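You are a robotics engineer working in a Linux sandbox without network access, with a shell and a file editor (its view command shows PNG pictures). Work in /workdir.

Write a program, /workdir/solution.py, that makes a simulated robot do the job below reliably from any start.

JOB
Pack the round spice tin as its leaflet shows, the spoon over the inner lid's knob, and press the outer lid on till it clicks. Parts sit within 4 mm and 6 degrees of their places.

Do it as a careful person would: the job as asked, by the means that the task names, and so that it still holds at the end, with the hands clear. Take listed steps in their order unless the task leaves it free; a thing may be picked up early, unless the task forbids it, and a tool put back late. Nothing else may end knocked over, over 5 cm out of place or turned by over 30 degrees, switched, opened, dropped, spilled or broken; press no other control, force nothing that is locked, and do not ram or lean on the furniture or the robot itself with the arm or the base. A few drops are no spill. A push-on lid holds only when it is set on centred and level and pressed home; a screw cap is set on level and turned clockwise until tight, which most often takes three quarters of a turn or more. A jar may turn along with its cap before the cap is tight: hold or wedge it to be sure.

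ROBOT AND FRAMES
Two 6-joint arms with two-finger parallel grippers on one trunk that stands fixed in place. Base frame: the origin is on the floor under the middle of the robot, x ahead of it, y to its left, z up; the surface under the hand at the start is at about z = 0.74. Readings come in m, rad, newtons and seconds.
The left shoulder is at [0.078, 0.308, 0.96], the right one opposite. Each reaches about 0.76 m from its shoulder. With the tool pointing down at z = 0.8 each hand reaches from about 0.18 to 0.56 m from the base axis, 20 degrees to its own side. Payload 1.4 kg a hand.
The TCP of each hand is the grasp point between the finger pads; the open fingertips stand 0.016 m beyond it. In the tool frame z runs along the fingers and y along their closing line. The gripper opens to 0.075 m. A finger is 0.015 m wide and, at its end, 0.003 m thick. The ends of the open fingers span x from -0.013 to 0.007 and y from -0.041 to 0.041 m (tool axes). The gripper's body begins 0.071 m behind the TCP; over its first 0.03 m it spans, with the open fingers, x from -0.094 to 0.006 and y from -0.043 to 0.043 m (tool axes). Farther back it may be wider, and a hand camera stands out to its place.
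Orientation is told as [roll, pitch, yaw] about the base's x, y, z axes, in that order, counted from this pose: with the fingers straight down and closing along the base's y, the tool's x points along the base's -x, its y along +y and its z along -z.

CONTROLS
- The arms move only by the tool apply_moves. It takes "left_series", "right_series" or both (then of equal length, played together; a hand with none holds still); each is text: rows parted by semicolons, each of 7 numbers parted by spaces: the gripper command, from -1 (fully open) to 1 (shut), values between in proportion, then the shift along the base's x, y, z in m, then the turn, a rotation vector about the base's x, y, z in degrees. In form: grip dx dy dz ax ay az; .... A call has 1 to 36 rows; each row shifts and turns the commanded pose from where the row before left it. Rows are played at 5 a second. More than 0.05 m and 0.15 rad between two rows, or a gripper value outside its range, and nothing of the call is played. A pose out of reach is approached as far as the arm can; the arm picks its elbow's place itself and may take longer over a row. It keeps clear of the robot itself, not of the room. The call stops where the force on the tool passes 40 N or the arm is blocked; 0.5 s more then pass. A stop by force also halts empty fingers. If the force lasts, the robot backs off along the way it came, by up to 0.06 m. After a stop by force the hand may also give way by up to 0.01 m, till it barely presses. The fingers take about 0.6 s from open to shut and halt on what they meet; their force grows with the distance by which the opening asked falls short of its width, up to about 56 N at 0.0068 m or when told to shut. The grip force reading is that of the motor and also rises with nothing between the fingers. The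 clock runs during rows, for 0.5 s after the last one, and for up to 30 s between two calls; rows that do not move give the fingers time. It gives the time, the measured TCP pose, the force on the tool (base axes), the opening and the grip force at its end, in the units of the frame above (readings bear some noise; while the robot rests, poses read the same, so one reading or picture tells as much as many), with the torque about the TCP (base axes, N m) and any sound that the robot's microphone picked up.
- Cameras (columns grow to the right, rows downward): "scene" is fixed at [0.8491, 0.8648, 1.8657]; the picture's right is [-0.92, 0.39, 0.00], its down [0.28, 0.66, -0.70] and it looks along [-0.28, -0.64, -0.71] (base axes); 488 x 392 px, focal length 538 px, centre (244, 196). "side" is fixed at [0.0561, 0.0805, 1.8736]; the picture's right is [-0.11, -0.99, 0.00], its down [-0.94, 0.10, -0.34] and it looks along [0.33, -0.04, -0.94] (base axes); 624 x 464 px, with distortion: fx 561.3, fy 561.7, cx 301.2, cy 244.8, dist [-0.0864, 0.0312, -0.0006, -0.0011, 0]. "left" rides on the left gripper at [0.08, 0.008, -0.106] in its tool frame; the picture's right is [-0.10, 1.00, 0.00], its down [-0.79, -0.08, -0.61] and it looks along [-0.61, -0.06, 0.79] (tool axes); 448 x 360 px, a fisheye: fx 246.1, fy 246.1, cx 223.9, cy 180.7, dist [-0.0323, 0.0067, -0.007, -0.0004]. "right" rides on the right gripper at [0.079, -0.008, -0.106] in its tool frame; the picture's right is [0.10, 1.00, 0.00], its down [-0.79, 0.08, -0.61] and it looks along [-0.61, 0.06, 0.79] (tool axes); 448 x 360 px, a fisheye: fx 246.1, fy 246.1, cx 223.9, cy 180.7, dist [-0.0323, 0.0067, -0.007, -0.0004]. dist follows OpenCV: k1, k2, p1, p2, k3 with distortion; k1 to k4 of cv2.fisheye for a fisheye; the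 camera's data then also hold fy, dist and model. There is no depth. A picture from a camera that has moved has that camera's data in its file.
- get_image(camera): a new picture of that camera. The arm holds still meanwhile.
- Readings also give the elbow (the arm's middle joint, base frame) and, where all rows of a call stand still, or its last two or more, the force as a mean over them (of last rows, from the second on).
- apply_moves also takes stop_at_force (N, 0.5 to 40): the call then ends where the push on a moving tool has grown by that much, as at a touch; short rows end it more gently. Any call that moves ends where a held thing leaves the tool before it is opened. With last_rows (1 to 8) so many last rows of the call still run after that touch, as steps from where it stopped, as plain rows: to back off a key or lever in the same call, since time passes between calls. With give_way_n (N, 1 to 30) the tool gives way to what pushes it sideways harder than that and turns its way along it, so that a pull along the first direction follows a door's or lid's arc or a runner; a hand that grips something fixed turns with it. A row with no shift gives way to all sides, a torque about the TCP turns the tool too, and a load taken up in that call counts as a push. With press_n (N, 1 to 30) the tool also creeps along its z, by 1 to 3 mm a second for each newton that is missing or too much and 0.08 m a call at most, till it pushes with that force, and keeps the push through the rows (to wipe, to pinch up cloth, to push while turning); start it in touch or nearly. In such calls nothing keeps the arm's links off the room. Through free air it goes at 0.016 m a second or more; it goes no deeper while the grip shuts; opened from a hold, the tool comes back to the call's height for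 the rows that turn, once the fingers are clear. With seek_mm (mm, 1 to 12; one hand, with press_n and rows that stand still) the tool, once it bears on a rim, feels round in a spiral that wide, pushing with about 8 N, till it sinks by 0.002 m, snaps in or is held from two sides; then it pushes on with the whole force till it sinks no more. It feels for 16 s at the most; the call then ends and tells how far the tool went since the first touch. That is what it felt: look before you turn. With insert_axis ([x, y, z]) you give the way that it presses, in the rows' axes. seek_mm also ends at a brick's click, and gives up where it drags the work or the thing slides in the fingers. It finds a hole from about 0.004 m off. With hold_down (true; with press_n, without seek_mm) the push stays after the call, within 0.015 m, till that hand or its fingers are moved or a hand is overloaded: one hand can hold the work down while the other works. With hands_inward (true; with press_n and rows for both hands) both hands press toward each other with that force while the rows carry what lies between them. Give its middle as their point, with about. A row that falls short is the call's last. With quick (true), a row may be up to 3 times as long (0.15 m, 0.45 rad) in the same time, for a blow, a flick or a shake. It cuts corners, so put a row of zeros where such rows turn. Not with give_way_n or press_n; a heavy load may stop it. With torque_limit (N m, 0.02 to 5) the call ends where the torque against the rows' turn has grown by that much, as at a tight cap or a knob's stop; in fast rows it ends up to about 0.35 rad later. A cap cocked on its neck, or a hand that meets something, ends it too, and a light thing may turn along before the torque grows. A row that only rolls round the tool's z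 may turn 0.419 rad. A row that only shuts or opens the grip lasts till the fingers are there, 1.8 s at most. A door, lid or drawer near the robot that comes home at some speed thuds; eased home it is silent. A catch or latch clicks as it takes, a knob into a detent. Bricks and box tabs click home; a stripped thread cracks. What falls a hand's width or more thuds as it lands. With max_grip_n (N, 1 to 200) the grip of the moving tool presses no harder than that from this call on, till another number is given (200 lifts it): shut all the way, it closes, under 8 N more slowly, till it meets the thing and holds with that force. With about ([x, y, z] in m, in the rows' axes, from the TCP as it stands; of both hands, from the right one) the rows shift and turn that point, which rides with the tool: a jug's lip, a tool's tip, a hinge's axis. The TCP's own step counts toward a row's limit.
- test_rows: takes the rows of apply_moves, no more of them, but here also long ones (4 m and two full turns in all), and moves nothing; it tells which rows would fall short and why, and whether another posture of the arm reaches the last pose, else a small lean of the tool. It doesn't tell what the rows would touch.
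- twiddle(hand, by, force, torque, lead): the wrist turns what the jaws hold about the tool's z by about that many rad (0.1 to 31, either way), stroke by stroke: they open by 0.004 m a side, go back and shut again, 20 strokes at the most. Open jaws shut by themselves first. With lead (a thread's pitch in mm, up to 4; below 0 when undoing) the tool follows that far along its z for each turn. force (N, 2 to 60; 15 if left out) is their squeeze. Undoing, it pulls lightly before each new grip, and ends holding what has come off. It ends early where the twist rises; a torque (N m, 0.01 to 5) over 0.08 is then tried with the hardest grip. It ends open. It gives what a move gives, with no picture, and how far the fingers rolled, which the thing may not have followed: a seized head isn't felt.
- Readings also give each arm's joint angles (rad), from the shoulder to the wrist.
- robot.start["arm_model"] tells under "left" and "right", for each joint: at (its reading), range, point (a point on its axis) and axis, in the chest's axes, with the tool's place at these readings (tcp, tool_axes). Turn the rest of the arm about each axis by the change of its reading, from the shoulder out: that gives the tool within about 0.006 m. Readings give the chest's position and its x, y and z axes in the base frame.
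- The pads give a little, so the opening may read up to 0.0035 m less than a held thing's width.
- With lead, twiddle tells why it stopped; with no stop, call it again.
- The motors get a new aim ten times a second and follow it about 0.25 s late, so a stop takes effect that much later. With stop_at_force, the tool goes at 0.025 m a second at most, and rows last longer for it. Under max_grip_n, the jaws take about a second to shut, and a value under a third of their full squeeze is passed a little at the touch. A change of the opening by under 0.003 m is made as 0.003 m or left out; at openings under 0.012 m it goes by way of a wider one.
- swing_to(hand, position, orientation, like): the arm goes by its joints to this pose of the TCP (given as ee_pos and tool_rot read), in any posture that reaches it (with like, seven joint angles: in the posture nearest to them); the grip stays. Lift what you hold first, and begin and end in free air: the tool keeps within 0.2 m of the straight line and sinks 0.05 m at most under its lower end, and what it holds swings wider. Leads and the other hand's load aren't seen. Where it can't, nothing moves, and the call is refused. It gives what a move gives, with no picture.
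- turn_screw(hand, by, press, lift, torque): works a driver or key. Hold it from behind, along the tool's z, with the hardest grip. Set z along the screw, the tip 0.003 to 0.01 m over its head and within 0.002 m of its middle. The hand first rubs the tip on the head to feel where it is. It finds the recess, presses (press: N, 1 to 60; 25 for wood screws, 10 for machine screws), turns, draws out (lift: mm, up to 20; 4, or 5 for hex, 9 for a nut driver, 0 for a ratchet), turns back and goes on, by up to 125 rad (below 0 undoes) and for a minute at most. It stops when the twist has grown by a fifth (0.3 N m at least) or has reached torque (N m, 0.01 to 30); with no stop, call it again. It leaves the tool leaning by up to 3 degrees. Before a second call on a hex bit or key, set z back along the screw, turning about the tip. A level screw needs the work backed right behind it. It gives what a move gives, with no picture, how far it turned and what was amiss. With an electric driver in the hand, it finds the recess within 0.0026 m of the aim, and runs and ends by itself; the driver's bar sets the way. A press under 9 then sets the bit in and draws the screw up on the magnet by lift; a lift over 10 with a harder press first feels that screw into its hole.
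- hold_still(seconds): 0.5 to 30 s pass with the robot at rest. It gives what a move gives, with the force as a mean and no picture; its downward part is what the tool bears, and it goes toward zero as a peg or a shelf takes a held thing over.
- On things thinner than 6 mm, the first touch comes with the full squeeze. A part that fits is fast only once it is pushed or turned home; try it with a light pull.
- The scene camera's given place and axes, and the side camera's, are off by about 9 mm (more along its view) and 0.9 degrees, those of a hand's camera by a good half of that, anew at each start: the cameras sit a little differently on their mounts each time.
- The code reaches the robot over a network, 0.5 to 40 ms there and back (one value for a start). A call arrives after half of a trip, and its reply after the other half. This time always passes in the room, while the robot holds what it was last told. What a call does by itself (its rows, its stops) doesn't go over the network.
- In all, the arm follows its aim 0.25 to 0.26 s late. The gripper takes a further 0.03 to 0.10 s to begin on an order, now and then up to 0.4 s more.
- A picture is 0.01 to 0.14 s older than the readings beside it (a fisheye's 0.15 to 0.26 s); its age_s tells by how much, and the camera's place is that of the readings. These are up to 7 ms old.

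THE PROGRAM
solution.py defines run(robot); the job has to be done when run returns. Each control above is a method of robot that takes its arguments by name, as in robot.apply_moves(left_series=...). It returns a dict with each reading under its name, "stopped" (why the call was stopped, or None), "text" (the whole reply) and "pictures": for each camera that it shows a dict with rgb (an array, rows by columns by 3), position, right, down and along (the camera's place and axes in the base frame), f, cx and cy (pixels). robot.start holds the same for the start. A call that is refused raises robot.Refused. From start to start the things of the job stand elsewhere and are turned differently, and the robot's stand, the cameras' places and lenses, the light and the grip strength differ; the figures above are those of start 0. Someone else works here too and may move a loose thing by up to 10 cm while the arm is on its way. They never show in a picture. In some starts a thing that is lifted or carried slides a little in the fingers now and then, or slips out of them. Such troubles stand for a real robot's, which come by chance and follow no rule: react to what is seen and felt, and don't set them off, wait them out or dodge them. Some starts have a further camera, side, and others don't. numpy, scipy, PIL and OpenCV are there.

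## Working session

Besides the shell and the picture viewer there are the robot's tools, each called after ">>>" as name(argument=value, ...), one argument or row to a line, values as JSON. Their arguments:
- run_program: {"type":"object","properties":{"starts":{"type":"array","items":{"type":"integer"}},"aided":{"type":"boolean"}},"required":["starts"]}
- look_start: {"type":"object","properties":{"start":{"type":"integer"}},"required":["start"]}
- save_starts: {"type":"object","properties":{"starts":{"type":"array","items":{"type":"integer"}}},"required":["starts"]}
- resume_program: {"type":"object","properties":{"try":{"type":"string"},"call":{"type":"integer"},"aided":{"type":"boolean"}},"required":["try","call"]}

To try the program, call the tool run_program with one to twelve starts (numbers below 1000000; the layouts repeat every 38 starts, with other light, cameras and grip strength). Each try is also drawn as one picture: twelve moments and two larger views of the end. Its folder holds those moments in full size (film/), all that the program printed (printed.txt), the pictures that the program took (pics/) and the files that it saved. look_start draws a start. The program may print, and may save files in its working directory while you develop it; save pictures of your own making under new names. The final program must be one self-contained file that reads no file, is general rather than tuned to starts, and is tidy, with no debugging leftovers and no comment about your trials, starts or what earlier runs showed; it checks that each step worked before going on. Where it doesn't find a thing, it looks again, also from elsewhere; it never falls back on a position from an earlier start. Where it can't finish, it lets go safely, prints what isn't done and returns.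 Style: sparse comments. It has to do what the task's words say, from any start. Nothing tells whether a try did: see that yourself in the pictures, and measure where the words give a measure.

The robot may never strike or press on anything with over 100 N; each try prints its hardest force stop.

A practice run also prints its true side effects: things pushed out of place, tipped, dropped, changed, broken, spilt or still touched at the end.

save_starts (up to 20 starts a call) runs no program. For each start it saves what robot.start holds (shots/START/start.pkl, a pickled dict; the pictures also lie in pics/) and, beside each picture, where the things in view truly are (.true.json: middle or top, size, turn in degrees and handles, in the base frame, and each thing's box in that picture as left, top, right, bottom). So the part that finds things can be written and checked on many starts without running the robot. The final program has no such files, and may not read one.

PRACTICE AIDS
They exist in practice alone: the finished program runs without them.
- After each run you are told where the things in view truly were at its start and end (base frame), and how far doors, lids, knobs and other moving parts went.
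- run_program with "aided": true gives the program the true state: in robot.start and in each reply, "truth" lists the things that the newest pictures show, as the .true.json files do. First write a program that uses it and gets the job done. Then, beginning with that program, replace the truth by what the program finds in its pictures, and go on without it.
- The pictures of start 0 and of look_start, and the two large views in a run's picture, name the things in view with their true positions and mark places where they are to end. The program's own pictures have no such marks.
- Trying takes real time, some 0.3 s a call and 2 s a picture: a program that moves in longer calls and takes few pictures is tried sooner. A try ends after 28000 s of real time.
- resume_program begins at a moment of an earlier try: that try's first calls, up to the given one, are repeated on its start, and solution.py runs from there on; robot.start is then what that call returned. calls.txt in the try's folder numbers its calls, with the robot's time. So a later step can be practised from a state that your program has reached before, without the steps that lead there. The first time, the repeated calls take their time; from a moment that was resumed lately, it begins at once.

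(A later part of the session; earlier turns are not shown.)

View /workdir/view/a.png

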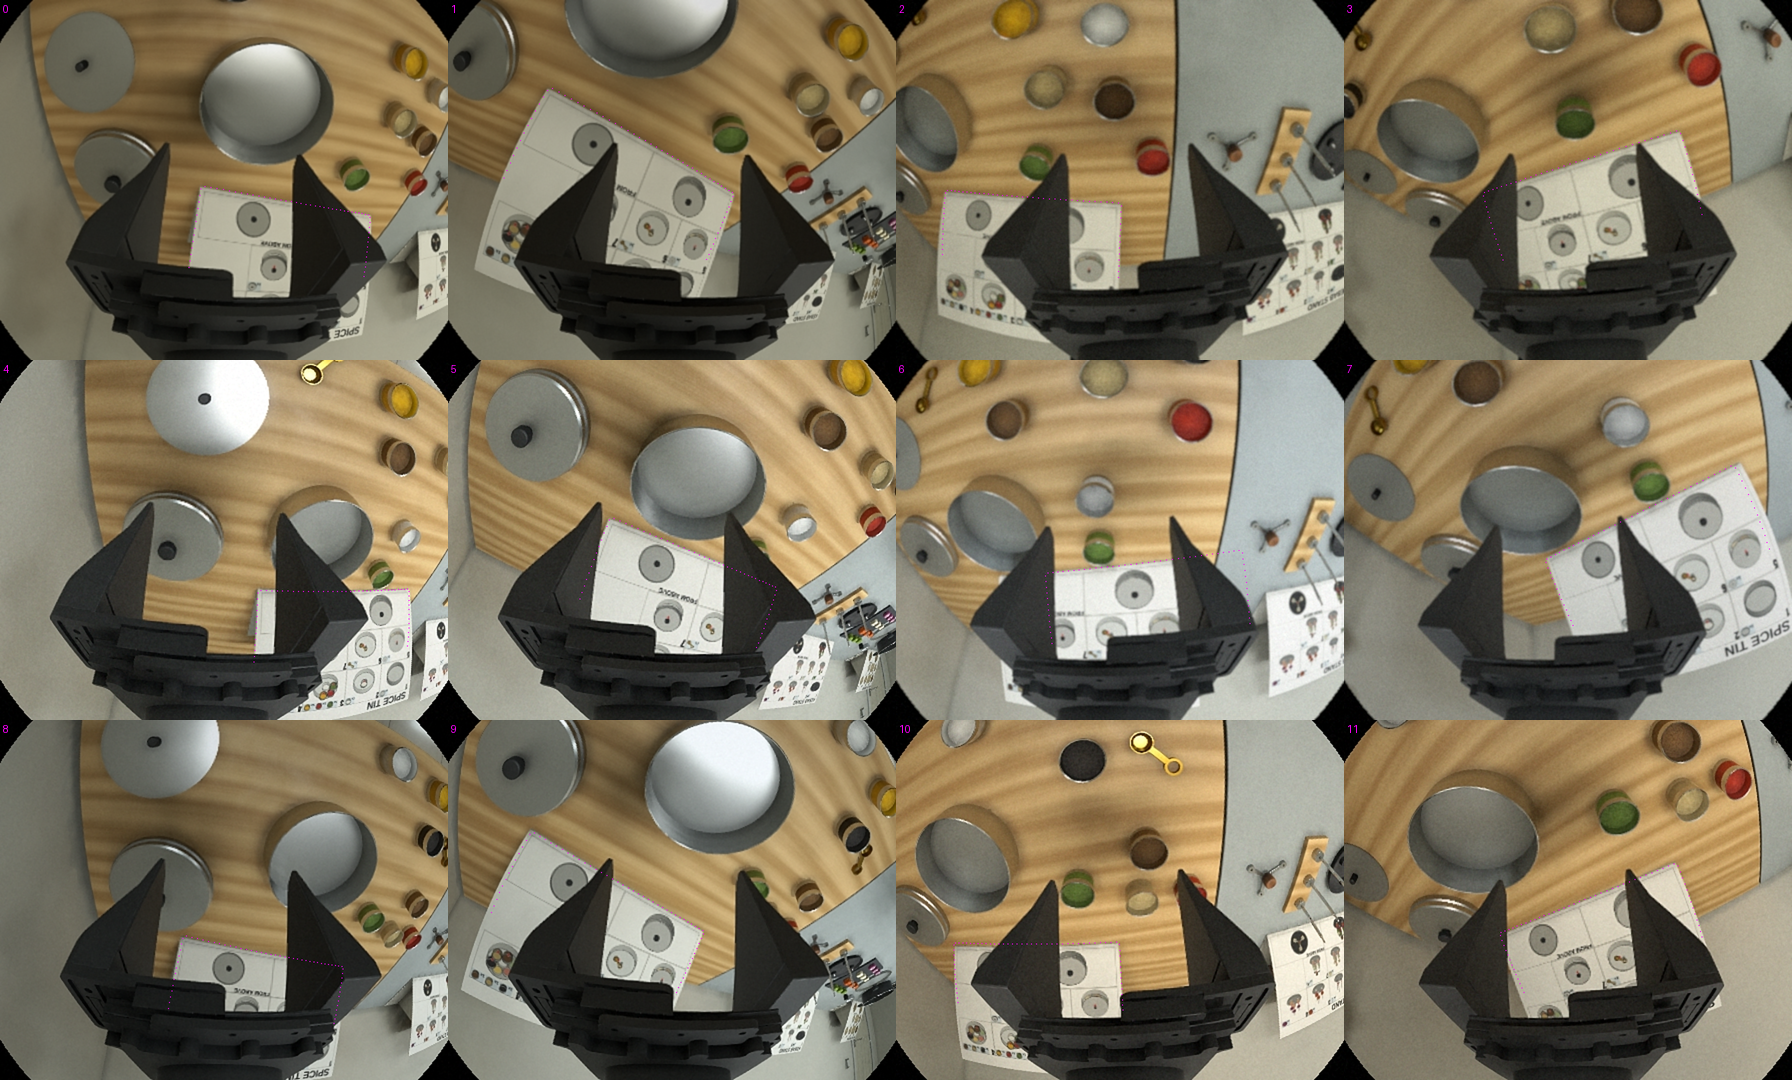

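```bash
cd /workdir && ls -la . src exp tools && wc -l src/*.py && cat src/00_head.py src/10_geometry.py src/20_picture.py
```

```text
.:
total 88
drwxr-xr-x 10 agent agent  4096 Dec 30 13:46 .
drwxr-xr-x 22 root  root   4096 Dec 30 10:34 ..
drwxr-xr-x  2 agent agent  4096 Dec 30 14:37 exp
drwxr-xr-x  2 agent agent  4096 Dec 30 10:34 pics
drwxr-xr-x 24 agent agent  4096 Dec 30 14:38 runs
drwxr-xr-x 40 agent agent  4096 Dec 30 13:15 shots
-rw-r--r--  1 agent agent 47956 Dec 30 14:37 solution.py
drwxr-xr-x  2 agent agent  4096 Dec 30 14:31 src
drwxr-xr-x  3 agent agent  4096 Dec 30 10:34 start0
drwxr-xr-x  2 agent agent  4096 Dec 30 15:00 tools
drwxr-xr-x  2 agent agent  4096 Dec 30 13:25 view

exp:
total 40
drwxr-xr-x  2 agent agent 4096 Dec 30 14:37 .
drwxr-xr-x 10 agent agent 4096 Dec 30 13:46 ..
-rw-r--r--  1 agent agent 4082 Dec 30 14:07 aid.py
-rw-r--r--  1 agent agent 1520 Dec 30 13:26 base.py
-rw-r--r--  1 agent agent 1771 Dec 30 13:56 e1.py
-rw-r--r--  1 agent agent 1309 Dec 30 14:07 e2.py
-rw-r--r--  1 agent agent 3264 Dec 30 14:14 e3.py
-rw-r--r--  1 agent agent  797 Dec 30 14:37 e4.py
-rw-r--r--  1 agent agent 1326 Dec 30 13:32 kin.py
-rw-r--r--  1 agent agent  622 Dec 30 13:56 rec.py

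src:
total 68
drwxr-xr-x  2 agent agent  4096 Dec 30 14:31 .
drwxr-xr-x 10 agent agent  4096 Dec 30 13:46 ..
-rw-r--r--  1 agent agent   406 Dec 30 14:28 00_head.py
-rw-r--r--  1 agent agent  3578 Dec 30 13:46 10_geometry.py
-rw-r--r--  1 agent agent 13587 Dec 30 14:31 20_picture.py
-rw-r--r--  1 agent agent  7348 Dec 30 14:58 30_belief.py
-rw-r--r--  1 agent agent  6920 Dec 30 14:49 40_arm.py
-rw-r--r--  1 agent agent  8144 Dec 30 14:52 50_view.py
-rw-r--r--  1 agent agent  8486 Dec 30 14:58 55_scene.py

tools:
total 108
drwxr-xr-x  2 agent agent 4096 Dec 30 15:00 .
drwxr-xr-x 10 agent agent 4096 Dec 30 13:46 ..
-rw-r--r--  1 agent agent  200 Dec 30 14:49 all_find.sh
-rw-r--r--  1 agent agent 1863 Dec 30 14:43 anchored.py
-rw-r--r--  1 agent agent  269 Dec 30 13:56 build.py
-rw-r--r--  1 agent agent  617 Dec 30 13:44 cam.py
-rw-r--r--  1 agent agent  536 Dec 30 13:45 finger.npy
-rw-r--r--  1 agent agent 3924 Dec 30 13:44 fingers.py
-rw-r--r--  1 agent agent 1001 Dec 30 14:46 free_cam.py
-rw-r--r--  1 agent agent 2846 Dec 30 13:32 kin.py
-rw-r--r--  1 agent agent 1337 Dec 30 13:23 leaf.py
-rw-r--r--  1 agent agent 3369 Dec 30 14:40 lib.py
-rw-r--r--  1 agent agent  750 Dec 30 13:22 sheet.py
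-rw-r--r--  1 agent agent  490 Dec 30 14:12 show.py
-rw-r--r--  1 agent agent 1049 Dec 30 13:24 stack.py
-rw-r--r--  1 agent agent  457 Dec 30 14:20 stops.py
-rw-r--r--  1 agent agent 2257 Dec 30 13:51 t_ba.py
-rw-r--r--  1 agent agent 1260 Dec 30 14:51 t_contrast.py
-rw-r--r--  1 agent agent 2386 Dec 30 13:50 t_err.py
-rw-r--r--  1 agent agent 2356 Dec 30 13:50 t_err2.py
-rw-r--r--  1 agent agent 2165 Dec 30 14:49 t_find.py
-rw-r--r--  1 agent agent  874 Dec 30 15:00 t_leaf.py
-rw-r--r--  1 agent agent  629 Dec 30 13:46 t_mount.py
-rw-r--r--  1 agent agent 2628 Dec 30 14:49 t_prior.py
-rw-r--r--  1 agent agent 1098 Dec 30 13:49 t_prof.py
-rw-r--r--  1 agent agent  833 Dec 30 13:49 t_show.py
-rw-r--r--  1 agent agent 2934 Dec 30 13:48 t_true.py
   15 src/00_head.py
  131 src/10_geometry.py
  264 src/20_picture.py
  160 src/30_belief.py
  142 src/40_arm.py
  165 src/50_view.py
  152 src/55_scene.py
 1029 total
"""Pack the round spice tin: seven cups, the inner lid, the spoon and the outer lid."""
import itertools

import cv2
import numpy as np
from scipy.optimize import linear_sum_assignment
from scipy.spatial.transform import Rotation

TABLE = 0.74
UP = np.array([0.0, 0.0, 1.0])
DOWN_POSE = np.diag([-1.0, 1.0, -1.0])
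SIDE = {"right": 1.0, "left": -1.0}
OPEN = 0.075
FINGERTIP = np.array([0.002, 0.0, 0.016])


# ---------------------------------------------------------------- geometry

def rx(a):
    c, s = np.cos(a), np.sin(a)
    return np.array([[1, 0, 0], [0, c, -s], [0, s, c]])


def ry(a):
    c, s = np.cos(a), np.sin(a)
    return np.array([[c, 0, s], [0, 1, 0], [-s, 0, c]])


def rz(a):
    c, s = np.cos(a), np.sin(a)
    return np.array([[c, -s, 0], [s, c, 0], [0, 0, 1]])


def turn(vector):
    return cv2.Rodrigues(np.asarray(vector, float))[0]


def turn_vector(R):
    return Rotation.from_matrix(R).as_rotvec()


def norm(v):
    return float(np.linalg.norm(v))


def unit(v):
    return v / (np.linalg.norm(v, axis=-1, keepdims=True) + 1e-12)


def wrap(a):
    return (a + np.pi) % (2 * np.pi) - np.pi


def along(angle):
    return np.array([np.cos(angle), np.sin(angle)])


def bearing(v):
    return float(np.arctan2(v[1], v[0]))


def at(xy, z):
    return np.array([xy[0], xy[1], z])


def circle(radius, z, n):
    a = (np.arange(n) + 0.5) * 2 * np.pi / n
    return np.stack([radius * np.cos(a), radius * np.sin(a), np.full(n, z)], 1)


def tool_axes(heading, pitch=0.0):
    """Fingers down, then leant by pitch so that they point toward the heading."""
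    return rz(heading) @ ry(-pitch) @ DOWN_POSE


class Pose:
    def __init__(self, p, R=np.eye(3)):
        self.p, self.R = np.array(p, float), np.array(R, float)

    def __matmul__(self, other):
        return Pose(self.out(other.p), self.R @ other.R)

    def inv(self):
        return Pose(-self.R.T @ self.p, self.R.T)

    def out(self, points):
        return points @ self.R.T + self.p

    def into(self, points):
        return (points - self.p) @ self.R

    def moved(self, shift, rotation=(0, 0, 0)):
        return Pose(self.p + shift, turn(rotation) @ self.R)


# ---------------------------------------------------------------- arm model

JOINT_LOW = np.array([-2.583, -1.5359, 0.0349, -1.5359, 0.0349, -2.0595])
JOINT_HIGH = np.array([3.019, 2.0595, 3.0543, 1.5359, 3.1067, 2.0595])
UPPER_ARM, FOREARM, WRIST = 0.264, np.array([-0.06, 0.0, 0.245]), 0.074
HAND = np.array([0.044, 0.0, 0.1662])


def shoulder(hand):
    return np.array([0.06, -0.3 * SIDE[hand], 0.96])


def chain(hand, q):
    """The tool's pose, and a point on each joint's axis with that axis."""
    s = SIDE[hand]
    p, R = shoulder(hand), rz(s * q[0])
    points, axes = [p], [s * UP]
    for angle, link in zip(q[1:4], ([0.02, 0, 0], [0, 0, UPPER_ARM], FOREARM)):
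        p = p + R @ link
        R = R @ ry(angle)
        points.append(p)
        axes.append(R[:, 1])
    p = p + WRIST * R[:, 2]
    R = R @ rx(s * (q[4] - np.pi / 2))
    points += [p, p]
    axes += [s * R[:, 0], s * R[:, 2]]
    R = R @ rz(s * q[5])
    return Pose(p + R @ HAND, R), np.array(points), np.array(axes)


def forward(hand, q):
    return chain(hand, q)[0]


def inverse(hand, pose):
    s = SIDE[hand]
    w = pose.p - pose.R @ HAND - shoulder(hand)
    swing = bearing(w)
    M = rz(-swing) @ pose.R
    slope, lean = np.arctan2(M[0, 2], M[2, 2]) % (2 * np.pi), -np.arcsin(M[1, 2])
    roll = bearing((rx(-lean) @ ry(-slope) @ M)[:, 0])
    u, v = norm(w[:2]) - 0.02 - WRIST * np.sin(slope), w[2] - WRIST * np.cos(slope)
    length = norm(FOREARM)
    c = (u * u + v * v - UPPER_ARM ** 2 - length ** 2) / (2 * UPPER_ARM * length)
    if abs(c) > 1:
        return None
    bend = np.arccos(c)
    q2 = np.arctan2(u, v) - np.arctan2(length * np.sin(bend), UPPER_ARM + length * c)
    q3 = bend + np.arctan2(-FOREARM[0], FOREARM[2])
    return np.array([s * swing, q2, q3, slope - q2 - q3, np.pi / 2 + s * lean, s * roll])


# ---------------------------------------------------------------- pictures

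# One finger in the tool frame, y counted from its inner face: outer edge, end, inner edge.
FINGER_OUTLINE = np.array([
    [4.9, 15.7, -24], [5.4, 11.7, -16], [5.8, 8.0, -8], [6.3, 6.2, 0], [7.3, 2.6, 16], [7.3, 0, 16],
    [-3.5, 0, 16], [-11.2, 0, 8], [-17.7, 0, 0], [-23.0, 0, -8]]) / 1000
FINGER_TIP_HULL = np.vstack([FINGER_OUTLINE, [[5, 0, -24], [-34, 0, -24]] / np.array(1000)])
FINGER_ROOT_HULL = np.array([
    [5, 16, -24], [5, 0, -24], [-34, 0, -24], [5, 27, -52], [5, 0, -66], [5, 27, -64],
    [-90, 0, -60], [-90, 20, -66]]) / 1000
FINGER_BLUR = np.array([-0.0005, 0.0, -0.002])
BODY_HULL = np.array([[x, y, z] for x in (-94, 8) for y in (-50, 0, 50) for z in (-67, -100)]) / 1000


def camera_mount(hand):
    s = SIDE[hand]
    look = unit(np.array([-0.6094, 0.06 * s, 0.7906]))
    right = np.array([0.0979 * s, 0.9952, 0.0])
    right = unit(right - look * (look @ right))
    return Pose([0.0795, -0.0079 * s, -0.107], np.stack([right, np.cross(look, right), look], 1))


# Brightness, warmth and greenness from log colours, so that shade changes only the first.
FEATURES = np.array([[1 / 3, 1, -1], [1 / 3, 0, 2], [1 / 3, -1, -1]], np.float32)
BRIGHTER, DARKER, WARMER = (1, 0, 0), (-1, 0, 0), (0, 1, 0)
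BLUER = (1, -0.5, -1 / 6)


def sample(image, uv):
    uv = uv.astype(np.float32)
    flat = uv if uv.ndim == 3 else uv.reshape(1, -1, 2)
    out = cv2.remap(image, flat, None, cv2.INTER_LINEAR, borderMode=cv2.BORDER_REPLICATE)
    return out.reshape(uv.shape[:-1] + image.shape[2:])


class Picture:
    def __init__(self, data):
        self.rgb = np.asarray(data["rgb"], np.float32)
        self.smooth = cv2.GaussianBlur(self.rgb, (0, 0), 0.7)
        self.level = cv2.GaussianBlur(self.rgb, (0, 0), 3.0) + 14
        self.pose = Pose(data["position"], np.stack([data["right"], data["down"], data["along"]], 1))
        self.f = np.array([data["f"], data.get("fy", data["f"])])
        self.centre = np.array([data["cx"], data["cy"]])
        self.model, self.dist = data.get("model"), data.get("dist")
        self.fields, self.free = {}, np.zeros(self.rgb.shape[:2], np.uint8)
        self.free[2:-2, 2:-2] = 1
        if self.model == "fisheye":
            v, u = np.indices(self.free.shape)
            self.free[np.hypot(u - self.centre[0], v - self.centre[1]) > 0.97 * self.f[0]] = 0

    def pixels(self, C):
        """Picture coordinates of points given in the camera's frame."""
        if self.model == "fisheye":
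            r = np.hypot(C[..., 0], C[..., 1]) + 1e-12
            t = np.minimum(np.arctan2(r, C[..., 2]), 1.4)
            s, k = t * t, self.dist
            plane = C[..., :2] * (t * (1 + s * (k[0] + s * (k[1] + s * (k[2] + s * k[3])))) / r)[..., None]
        else:
            plane = C[..., :2] / np.maximum(C[..., 2:], 1e-3)
            if self.dist is not None:
                k1, k2, p1, p2, k3 = self.dist
                x, y = plane[..., 0], plane[..., 1]
                s = np.minimum(x * x + y * y, 1.0)
                k = 1 + s * (k1 + s * (k2 + s * k3))
                plane = np.stack([x * k + 2 * p1 * x * y + p2 * (s + 2 * x * x),
                                  y * k + 2 * p2 * x * y + p1 * (s + 2 * y * y)], -1)
        return plane * self.f + self.centre

    def project(self, points):
        return self.pixels(self.pose.into(points))

    def cells(self, uv):
        """Row and column of the nearest pixels."""
        return tuple(np.clip(uv[..., 1 - k] + 0.5, 0, self.free.shape[k] - 1).astype(int) for k in (0, 1))

    def shows(self, uv):
        return self.free[self.cells(uv)] > 0

    def edge_field(self, contrast, blur):
        """For each pixel and each of 16 directions: is there an edge of that contrast near?"""
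        if (contrast, blur) not in self.fields:
            slope = np.stack([cv2.Sobel(self.smooth, cv2.CV_32F, *d) / 8 / self.level @ FEATURES
                              for d in ((1, 0), (0, 1))], -1)
            ways = circle(1.0, 0.0, 16) @ rz(np.pi / 16)
            if contrast is not None:
                slope = np.array([contrast], np.float32) @ slope
            across, power = slope @ ways[:, :2].T.astype(np.float32), (slope ** 2).sum((2, 3))[..., None]
            share = ((across if contrast is None else np.maximum(across, 0)) ** 2).sum(2) / (power + 1e-9)
            field = (share ** 4 - (0.2 if contrast is None else 0.1)) * power / (power + 0.05 ** 2)
            self.fields[contrast, blur] = cv2.GaussianBlur(field * self.free[..., None], (0, 0), blur)
        return self.fields[contrast, blur]

    def cover(self, C):
        """Blank out what the convex body with the corners C (camera frame) hides."""
        if C[:, 2].min() < 0.005:
            return
        C = np.concatenate([C * k + C[:, None] * (1 - k) for k in (0.25, 0.5)]).reshape(-1, 3) if len(C) < 20 else C
        hull = cv2.convexHull(np.round(self.pixels(C)).astype(np.int32))
        cv2.fillConvexPoly(self.free, hull, 0)
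        cv2.polylines(self.free, [hull], True, 0, 5)

    def cover_gripper(self, mount, width):
        self.cover(mount.into(BODY_HULL))
        for side, hull in itertools.product((-1, 1), (FINGER_TIP_HULL, FINGER_ROOT_HULL)):
            self.cover(mount.into((hull + [0, width / 2, 0]) * [1, side, 1]))


class Outline:
    """Points of an edge in a body's frame, with its direction there and the way out of the body.

    contrast weighs the change of the colour features outward across the edge (None takes any
    change), facing bounds how squarely a point may face the eye, and blur shifts the edge, in pixels.
    """

    def __init__(self, points, tangents, outward, contrast=None, facing=(-1, 1), blur=0.0):
        self.points, self.tangents, self.outward = points, tangents, outward
        self.contrast, self.facing, self.blur = contrast, facing, blur

    def only(self, keep):
        return Outline(self.points[keep], self.tangents[keep], self.outward[keep],
                       self.contrast, self.facing, self.blur)

    def faces(self, eye):
        facing = (unit(eye - self.points) * self.outward).sum(1)
        return (facing >= self.facing[0]) & (facing <= self.facing[1])


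def round_outline(radius, z, n, x=0.0, **kind):
    """A circle's outline; a radius below zero makes it that of a hole."""
    outward = circle(1.0, 0.0, n)
    return Outline(circle(radius, z, n) + [x, 0, 0], np.cross(UP, outward), outward, **kind)


def straight_outline(segments, spacing, **kind):
    """The outline of segments (from, to, outward)."""
    pieces = []
    for a, b, outward in np.array(segments, float):
        n = max(2, int(norm(b - a) / spacing))
        pieces += [(a + (b - a) * (k + 0.5) / n, unit(b - a), outward) for k in range(n)]
    return Outline(*np.array(pieces).transpose(1, 0, 2), **kind)


def edge_normals(picture, outline, C, R):
    """Pixels and outward normals of an outline whose points are at C and axes are R in the camera frame."""
    uv = picture.pixels(C)
    turned = np.swapaxes(R, -1, -2)
    normal = unit(picture.pixels(C + 1e-4 * outline.tangents @ turned) - uv)[..., ::-1] * [1, -1]
    side = (np.cross(outline.tangents, outline.outward) @ turned * C).sum(-1)
    return uv, normal * -np.sign(side)[..., None]


def edge_profiles(picture, outline, pose, reach):
    """Edge strength along the outline's normals in the picture; pose is the body's in the camera frame."""
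    C = pose.out(outline.points)
    uv, normal = edge_normals(picture, outline, C, pose.R)
    tangent = normal[:, ::-1] * [1, -1]
    steps = np.arange(-np.ceil(2 * reach) / 2, reach + 0.1, 0.5)
    line = uv[:, None] + (steps[:, None] + outline.blur) * normal[:, None]
    change = sum(sample(picture.smooth, line + (k * tangent + 0.6 * normal)[:, None])
                 - sample(picture.smooth, line + (k * tangent - 0.6 * normal)[:, None]) for k in (-1, 1))
    change = (change / 2.4 / sample(picture.level, line)) @ FEATURES
    if outline.contrast is None:
        power = np.linalg.norm(change, axis=-1)
    else:
        power = np.maximum(change @ np.array(outline.contrast, np.float32), 0)
    seen = picture.shows(uv) & (C[:, 2] > 0.01)
    return uv, normal, steps, power * picture.shows(line) * seen[:, None], seen


def edge_votes(picture, outlines, p, R, blur):
    """For many poses (p, R, camera frame) at once: the mean support of the outlines, 0 to 1."""
    total, seen, count = 0.0, 0, 0
    for outline in outlines:
        C = outline.points @ np.swapaxes(R, -1, -2) + p[:, None]
        uv, normal = edge_normals(picture, outline, C, R)
        field, (v, u) = picture.edge_field(outline.contrast, blur), picture.cells(uv)
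        way = np.round(np.arctan2(normal[..., 1], normal[..., 0]) / (2 * np.pi) * 16).astype(int) % 16
        shown = (picture.free[v, u] > 0) & (C[..., 2] > 0.01)
        total, seen, count = total + (field[v, u, way] * shown).sum(1), seen + shown.sum(1), count + u.shape[1]
    return total / np.maximum(seen, 0.7 * count)


def twist_between(a, b):
    return np.r_[b.p - a.p, cv2.Rodrigues(b.R @ a.R.T)[0][:, 0]]


class Fit:
    """Fit of outlines to the edges in one picture, under a Gaussian prior of the unknowns x.

    poses(x) gives the pose in the camera's frame for each outline. Each outline may also be
    off by a fraction of a pixel as a whole, in size and place.
    """

    def __init__(self, picture, outlines, poses, mean, covariance, start=None, widest=12.0):
        n, root = len(mean), np.linalg.cholesky(covariance)
        z = np.zeros(n + 3 * len(outlines))
        if start is not None:
            z[:n] = np.linalg.solve(root, start - mean)
        x = mean + root @ z[:n]
        here = poses(x)
        slopes = np.array([[twist_between(a, b) for a, b in zip(here, poses(x + step))] for step in root.T * 0.1]) * 10
        doubt = [np.sqrt(np.mean((self.measure(picture, outline, pose, 1)[0] @ slopes[:, i].T) ** 2) * n)
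                 for i, (outline, pose) in enumerate(zip(outlines, here))]
        reaches = np.clip(2 * np.array(doubt) + 1.5, 2, widest)
        for _ in range(int(np.log(reaches.max() / 2) / 0.35) + 3):
            rows = []
            for i, (outline, pose) in enumerate(zip(outlines, poses(mean + root @ z[:n]))):
                J, normal, offset, weight, seen = self.measure(picture, outline, pose, reaches[i])
                own = np.zeros((len(J), len(z) - n))
                own[:, 3 * i:3 * i + 3] = np.c_[np.full(len(J), 0.25), 0.15 * normal]
                rows.append((np.c_[J @ slopes[:, i].T, own], offset - own @ z[n:], weight, seen))
            J, offset, weight = (np.concatenate([row[k] for row in rows]) for k in range(3))
            scale, step = np.repeat(reaches, [len(row[0]) for row in rows]), np.zeros(len(z))
            for share in (1, 0.5, 0.3, 0.3):
                w = weight / (1 + ((offset - J @ step) / (share * scale)) ** 2) ** 2
                H = J.T @ (w[:, None] * J) + np.eye(len(z))
                step = np.linalg.solve(H, J.T @ (w * offset) - z)
            z, reaches = z + step, np.maximum(0.7 * reaches, 2)
        self.x, self.strain = mean + root @ z[:n], float(z @ z)
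        self.covariance = root @ np.linalg.inv(H)[:n, :n] @ root.T
        self.seen = np.array([row[3].sum() for row in rows])
        self.found = np.array([((np.abs(o - j @ step) < 0.9) & (w > 0.25)).sum() for j, o, w, _ in rows])
        self.match = self.found / np.maximum(self.seen, 1)

    @staticmethod
    def measure(picture, outline, pose, reach):
        uv, normal, steps, power, seen = edge_profiles(picture, outline, pose, reach + 1)
        peak = np.zeros_like(power)
        peak[:, 1:-1] = power[:, 1:-1] * (power[:, 1:-1] > power[:, :-2]) * (power[:, 1:-1] >= power[:, 2:])
        k = np.clip((np.sqrt(peak) * np.exp(-(steps / reach) ** 2)).argmax(1), 1, len(steps) - 2)
        i = np.arange(len(k))
        before, top, after = power[i, k - 1], power[i, k], power[i, k + 1]
        offset = steps[k] + 0.25 * np.clip((after - before) / (2 * top - before - after + 1e-9), -1, 1)
        weight = peak[i, k] ** 2 / (peak[i, k] ** 2 + 0.05 ** 2) * (before * after > 0)
        C = pose.out(outline.points)
        slope = np.stack([((picture.pixels(C + step) - uv) * normal).sum(1) for step in np.eye(3) * 1e-5], 1) * 1e5
        return np.c_[slope, np.cross(C - pose.p, slope)], normal, offset, weight, seen


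def finger_outline(side, width):
    corners = (FINGER_OUTLINE + [0, width / 2, 0]) * [1, side, 1]
    segments = [(a, b, [0, side * np.sign(b[2] - a[2]), a[2] == b[2]])
                for a, b in zip(corners, corners[1:]) if norm((b - a)[1:]) > 0]
    return straight_outline(segments, 0.002, contrast=BRIGHTER)


def calibrate_mount(hand, picture, width):
    """The camera's true pose in the tool frame, from the outline of the open fingers."""
    nominal = camera_mount(hand)
    fingers = [finger_outline(side, width) for side in (-1, 1)]

    def poses(x):
        return [nominal.moved(x[:3], x[3:]).inv()] * 2

    def votes(shift):
        pose = nominal.moved(shift).inv()
        return sum(np.minimum(edge_profiles(picture, f, pose, 2)[3].max(1), 0.2).sum() for f in fingers)

    grid = np.arange(-0.014, 0.0141, 0.002)
    shifts = [nominal.R @ [u, v, w] for u in grid for v in grid for w in (-0.007, 0, 0.007)]
    fit = Fit(picture, fingers, poses, np.zeros(6), np.diag([0.005] * 3 + [0.003] * 3) ** 2,
              np.r_[max(shifts, key=votes), 0, 0, 0], 5)
    return nominal.moved(fit.x[:3] + FINGER_BLUR, fit.x[3:]), float(fit.match.mean())
```

```bash
cd /workdir && cat src/30_belief.py src/40_arm.py
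```

```text
# ---------------------------------------------------------------- what is known

class Belief:
    """One Gaussian over the arms' errors and the things' places, in named slots."""

    def __init__(self):
        self.mean, self.covariance, self.slots = np.zeros(0), np.zeros((0, 0)), {}

    def __getitem__(self, key):
        return self.mean[self.slots[key]]

    def spread(self, key):
        return np.sqrt(np.diag(self.covariance)[self.slots[key]])

    def reset(self, key, spread):
        if key not in self.slots:
            more = len(spread)
            self.slots[key] = len(self.mean) + np.arange(more)
            self.mean, self.covariance = np.pad(self.mean, (0, more)), np.pad(self.covariance, (0, more))
        self.fade(key, spread, 0.0)

    def fade(self, key, spread, keep=1.0):
        i = self.slots[key]
        keep = np.broadcast_to(keep, i.shape)
        self.mean[i] *= keep
        self.covariance[i] *= keep[:, None]
        self.covariance[:, i] *= keep
        self.covariance[i, i] += np.square(spread)

    def index(self, keys):
        return np.concatenate([self.slots[key] for key in keys])

    def values(self, i, x):
        mean = self.mean.copy()
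        mean[i] = x
        return {key: mean[slot] for key, slot in self.slots.items()}

    def condition(self, i, mean, covariance):
        before = self.covariance[np.ix_(i, i)]
        gain = np.linalg.solve(before, self.covariance[i]).T
        self.mean += gain @ (mean - self.mean[i])
        self.covariance += gain @ (covariance - before) @ gain.T
        self.covariance = (self.covariance + self.covariance.T) / 2


def slack(across=0.0, height=0.0, tilt=0.0, yaw=0.0):
    return np.maximum([across, across, height, tilt, tilt, yaw], 1e-5)


class Grip:
    """Where the fingertips take a thing (x, z in its frame), and the hand's headings relative to it."""

    def __init__(self, x, z, width, opening, turns=None):
        self.point, self.width, self.opening, self.turns = np.array([x, 0, z]), width, opening, turns

    def hold(self, turned, pitch):
        """The tool's pose in the thing's frame."""
        R = tool_axes(turned, pitch)
        return Pose(self.point - R @ FINGERTIP, R)


class Shape:
    """Edges to fit, of which so many are telling; solids are upright cylinders (x, radius, bottom, top)."""

    def __init__(self, outlines, solids, grips=(), telling=1):
        self.outlines, self.solids, self.grips, self.telling = outlines, solids, grips, telling
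        self.radius = max([x + radius for x, radius, _, _ in solids], default=0.0)
        self.height = max([top for _, _, _, top in solids], default=0.0)


class Thing:
    """A part: it stands on the table, or rides on its carrier (the tin or a hand)."""

    def __init__(self, belief, name, shape):
        self.belief, self.name, self.shape = belief, name, shape
        self.carrier = self.rest = None
        self.doubted, self.sightings, self.colours = False, 0, []

    @property
    def known(self):
        return self.rest is not None

    @property
    def outlines(self):
        return self.shape.outlines

    @property
    def keys(self):
        return [self.name] + (self.carrier.keys if self.carrier else [])

    def pose_at(self, values):
        v = values[self.name]
        pose = self.rest @ Pose(v[:3], turn(v[3:]))
        return self.carrier.pose_at(values) @ pose if self.carrier else pose

    @property
    def pose(self):
        return self.pose_at(self.belief)

    @property
    def xy(self):
        return self.pose.p[:2]

    def put(self, pose, spread, carrier=None):
        self.carrier, self.rest = carrier, carrier.pose.inv() @ pose if carrier else pose
        self.belief.reset(self.name, spread)

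    def loosen(self, spread):
        self.belief.fade(self.name, spread)

    def hides(self, points, eye):
        """Which of the points (base frame) this thing hides from the eye."""
        pose = self.pose
        P, E = pose.into(points), pose.into(eye)
        ray, hidden = E - P, np.zeros(len(P), bool)
        rise = np.maximum(ray[:, 2], 1e-6)
        for x, radius, bottom, top in self.shape.solids:
            start = P[:, :2] - [x, 0]
            first, last = np.clip((bottom - P[:, 2]) / rise, 0, 1), np.clip((top - P[:, 2]) / rise, 0, 1)
            nearest = np.clip(-(start * ray[:, :2]).sum(1) / ((ray[:, :2] ** 2).sum(1) + 1e-12), first, last)
            through = np.linalg.norm(start + nearest[:, None] * ray[:, :2], axis=1) < radius + 0.0015
            if self.shape is TIN:
                leaves = np.linalg.norm(start + last[:, None] * ray[:, :2], axis=1) > radius - 0.003
                through = np.where(np.linalg.norm(start, axis=1) < radius, leaves, through)
            hidden |= through & (P[:, 2] < top - 0.003)
        return hidden


NEAR, FAR = (0.0, 1), (-1, 0.15)
TIN = Shape([round_outline(0.0902, 0.056, 140, contrast=WARMER)], [(0, 0.090, 0, 0.056)])
CUP = Shape([round_outline(0.0266, 0.042, 48, contrast=BLUER, blur=-0.5),
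             round_outline(0.0278, 0.042, 48, contrast=WARMER, blur=0.3)],
            [(0, 0.028, 0, 0.042)], [Grip(0, 0.035, 0.055, OPEN)])
WHITE_CUP = Shape([round_outline(0.0278, 0.042, 48, contrast=WARMER), round_outline(0.0278, 0.042, 48, contrast=DARKER)],
                  CUP.solids, CUP.grips)
INNER_KNOB = [round_outline(0.0075, 0.003, 20, contrast=BRIGHTER, facing=NEAR),
              round_outline(0.0075, 0.0205, 20, contrast=BRIGHTER, facing=FAR)]
INNER_LID = Shape([round_outline(0.0858, 0.003, 120, contrast=WARMER)] + INNER_KNOB,
                  [(0, 0.086, 0, 0.003), (0, 0.0075, 0, 0.022)], [Grip(0, 0.008, 0.015, 0.042)], 3)
OUTER_LID = Shape([round_outline(0.0895, 0.0255, 100, contrast=WARMER, facing=(-0.6, 1)),
                   round_outline(0.0855, 0.030, 100, contrast=WARMER, facing=(-1, -0.7)),
                   round_outline(0.0935, 0.0115, 100, contrast=WARMER, facing=(-0.1, 1)),
                   round_outline(0.015, 0.048, 32, contrast=BRIGHTER, facing=FAR)],
                  [(0, 0.094, 0, 0.012), (0, 0.090, 0, 0.030), (0, 0.015, 0, 0.050)], [Grip(0, 0.036, 0.030, 0.058)], 3)
BOWL = 0.055
ENDWISE = np.radians([0, 25, -25, 50, -50, 180, 155, -155, 130, -130])
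SPOON = Shape([round_outline(0.0125, 0.008, 32, facing=FAR), round_outline(0.0125, 0.0, 32, facing=NEAR),
               round_outline(-0.009, 0.008, 24, facing=FAR), round_outline(-0.009, 0.0, 24, facing=NEAR),
               round_outline(0.0145, 0.014, 32, BOWL, facing=(-1, 0.4)),
               straight_outline([[(0.015, y, 0.006), (0.039, y, 0.006), (0, np.sign(y), 0)]
                                 for y in (-0.0047, 0.0047)], 0.002)],
              [(0, 0.0125, 0, 0.008), (0.027, 0.014, 0, 0.002), (BOWL, 0.015, 0, 0.014)],
              [Grip(0.026, 0.003, 0.009, 0.030, (0, np.pi)), Grip(BOWL, 0.007, 0.028, 0.050, ENDWISE),
               Grip(0, 0.003, 0.025, 0.047, ENDWISE)], 5)
# The leaflet's frame has its origin in the middle of the lower edge and x pointing into the stand.
LEAFLET_HALF, LEAFLET_DEPTH, LEAFLET_HEIGHT = 0.21, 0.193, 0.265
LEAFLET = Shape([straight_outline([[(0, -LEAFLET_HALF, 0.003), (0, LEAFLET_HALF, 0.003), (-1, 0, 0)]] + [
    [(0, y, 0.003), (LEAFLET_DEPTH / 2, y, LEAFLET_HEIGHT / 2), (0, np.sign(y), 0)]
    for y in (-LEAFLET_HALF, LEAFLET_HALF)], 0.012, contrast=WARMER)], [])

# ---------------------------------------------------------------- arms

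class Trouble(Exception):
    """A step did not work; the text says which."""


MID_POSTURE = np.array([0.4, 0.6, 1.3, 1.0, 1.57, 0.0])
# How an arm differs from its readings, in mm and mrad. The rows are the joints' offsets, their change
# with posture, gear play, passing drift, and the errors of the flange and of the stand.
ARM_BIAS = np.array([[1.1, 7.0, -2.6, 0, 0, 0], [-1.6, 3.4, -3.3, -11.3, -11.5, -1.8], [2.7, 1.9, 1.3, 1.2, 1.9, 1.9],
                     [0, 0, 0, 0, 0, 0], [-0.8, 0, -0.9, -1.3, -1.6, -1.3], [-2.2, 0, -2.8, 4.1, -13.6, 0.4]]) / 1000
ARM_SPREAD = np.array([[2.5, 4, 4, 35, 35, 35], [2.5, 4, 3, 3, 4, 2], [1.7, 0.7, 0.7, 0.7, 1, 2.5],
                       [2, 1.6, 1, 2.3, 1.6, 2.9], [0.6, 0.6, 0.8, 3, 3, 5], [1.5, 2, 1.5, 3, 3.5, 1]]) / 1000
PLAY, DRIFT = ARM_BIAS[2], ARM_SPREAD[3]


def heading_of(hand, pose):
    """The tool's heading, within half a turn of the way from the shoulder to it."""
    outward = bearing(pose.p - shoulder(hand))
    return outward + wrap(bearing(pose.R[:, 1]) - np.pi / 2 - outward)


def line(hand, a, b, step):
    """Poses from a to b that turn about the vertical, so that a load stays upright."""
    first, last = heading_of(hand, a), heading_of(hand, b)
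    lean = rz(-first) @ a.R
    change = turn_vector(rz(-last) @ b.R @ lean.T)
    n = int(max(norm(b.p - a.p) / step, np.hypot(last - first, norm(change)) / 0.13)) + 1
    return [Pose(a.p + (b.p - a.p) * k, rz(first + (last - first) * k) @ turn(change * k) @ lean)
            for k in np.arange(1, n + 1) / n]


class Arm:
    """Moves one hand in the true frame, through the estimate of how it differs from its readings."""

    def __init__(self, robot, belief, hand):
        self.robot, self.belief, self.hand, self.keys = robot, belief, hand, [hand]
        belief.reset(hand, ARM_SPREAD.ravel())
        self.q, self.lag, self.grip, self.load = None, np.zeros(6), -1.0, None
        self.read(robot.start)
        self.mount = camera_mount(hand)
        self.aim, self.target, self.trim = self.reading, self.pose, np.zeros(3)

    def read(self, reply):
        rotation = Rotation.from_euler("xyz", reply[self.hand + "_tool_rot"]).as_matrix()
        self.reading = Pose(reply[self.hand + "_ee_pos"], rotation @ DOWN_POSE)
        self.width, self.force = reply[self.hand + "_grip_width"], np.array(reply[self.hand + "_wrist_force"])
        q = inverse(self.hand, self.reading)
        if q is None or q[2] < 0.5:
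            q = np.delete(reply[self.hand + "_joint angles"], 2)
        if self.q is not None:
            self.lag = np.clip(self.lag - (q - self.q) / PLAY, -1, 1)
            keep, spread = np.ones(36), np.zeros(36)
            keep[18:24] = np.exp(-np.abs(q - self.q) / 0.08 - 0.05)
            spread[18:24] = DRIFT * np.sqrt(1 - keep[18:24] ** 2)
            self.belief.fade(self.hand, spread, keep)
        self.q = q

    def true_pose(self, q, lag, errors):
        offset, gain, play, drift, flange, stand = errors.reshape(6, 6) + ARM_BIAS
        q = q + offset + gain * (q - MID_POSTURE) + lag * play + drift
        # The wrist's errors are largely made up for at the shoulder.
        q[0] += 0.29 * offset[4]
        shift, pivot = stand[:3] + [0.26 * offset[3], 0, 0], shoulder(self.hand)
        pose = forward(self.hand, q) @ Pose(flange[:3], turn(flange[3:]))
        return Pose(pivot + shift, turn(stand[3:])) @ pose.moved(-pivot)

    def pose_at(self, values):
        return self.true_pose(self.q, self.lag, values[self.hand])

    @property
    def pose(self):
        return self.pose_at(self.belief)

    def motor_pose(self, pose):
        """What the readings say when the tool truly is at this pose."""
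        goal = Pose(pose.p - self.pose.p + self.reading.p, pose.R)
        for _ in range(4):
            q = inverse(self.hand, goal)
            if q is None:
                q = inverse(self.hand, goal.moved(0.03 * unit(shoulder(self.hand) - goal.p)))
            if q is None:
                raise Trouble(f"the {self.hand} hand cannot reach that far")
            miss = twist_between(self.true_pose(q, 0.0, self.belief[self.hand]), pose)
            goal = forward(self.hand, q).moved(miss[:3], miss[3:])
        return goal

    def reaches(self, pose, margin=0.06):
        q = inverse(self.hand, pose)
        if q is None:
            return False
        q = q - self.belief[self.hand][:6]
        return q[2] > 0.45 + 2 * margin and (q > JOINT_LOW + margin).all() and (q < JOINT_HIGH - margin).all()

    def play(self, aims, rest=2, **options):
        """Send motor poses as rows; returns the last reply. It ends early where a call is cut short."""
        rows = []
        for aim in list(aims) + [None] * rest:
            step = np.zeros(6) if aim is None else twist_between(self.aim, aim)
            n = int(max(norm(step[:3]) / 0.048, norm(step[3:]) / 0.145)) + 1
            rows += ["%.4f %.6f %.6f %.6f %.4f %.4f %.4f" % (self.grip, *step[:3] / n, *np.degrees(step[3:]) / n)] * n
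            self.aim = aim or self.aim
        for i in range(0, len(rows), 36):
            reply = self.robot.apply_moves(**{self.hand + "_series": "; ".join(rows[i:i + 36])}, **options)
            self.read(reply)
            self.cut_short = bool(reply["stopped"]) or "out of reach" in reply["text"]
            if self.cut_short:
                self.aim, self.target, self.trim = self.reading, self.pose, np.zeros(3)
                break
        return reply

    def move(self, *poses, step=0.04, rest=2, **options):
        path = []
        for pose in poses:
            path += line(self.hand, self.target, pose, step)
            self.target = pose
        return self.play([self.motor_pose(pose).moved(self.trim) for pose in path], rest, **options)

    def travel(self, *poses, step=0.04):
        self.trim = np.zeros(3)
        reply = self.move(*poses, step=step)
        if self.cut_short and norm(self.pose.p - poses[-1].p) > 0.02:
            raise Trouble(f"the {self.hand} arm was stopped on its way ({reply['stopped'] or 'out of reach'})")

    def settle(self, pose, across=0.001, height=0.003, tries=6):
        """Shift the aim against the joints' friction till the tool rests at the pose."""
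        for attempt in range(tries + 1):
            miss = pose.p - self.pose.p
            off = np.array([norm(miss[:2]) > across] * 2 + [abs(miss[2]) > height])
            if not off.any() or attempt == tries:
                return not off.any()
            self.trim = np.clip(self.trim + (self.target.p - self.pose.p) * np.where(off, 0.9, 0.3), -0.015, 0.015)
            self.move(pose, step=0.01)

    def open(self, width=OPEN):
        self.grip = float(np.clip(1 - 2 * width / OPEN, -1, 1))
        self.play([], rest=3)

    def shut(self, force):
        self.grip = 1.0
        self.play([], rest=7, max_grip_n=force)
```

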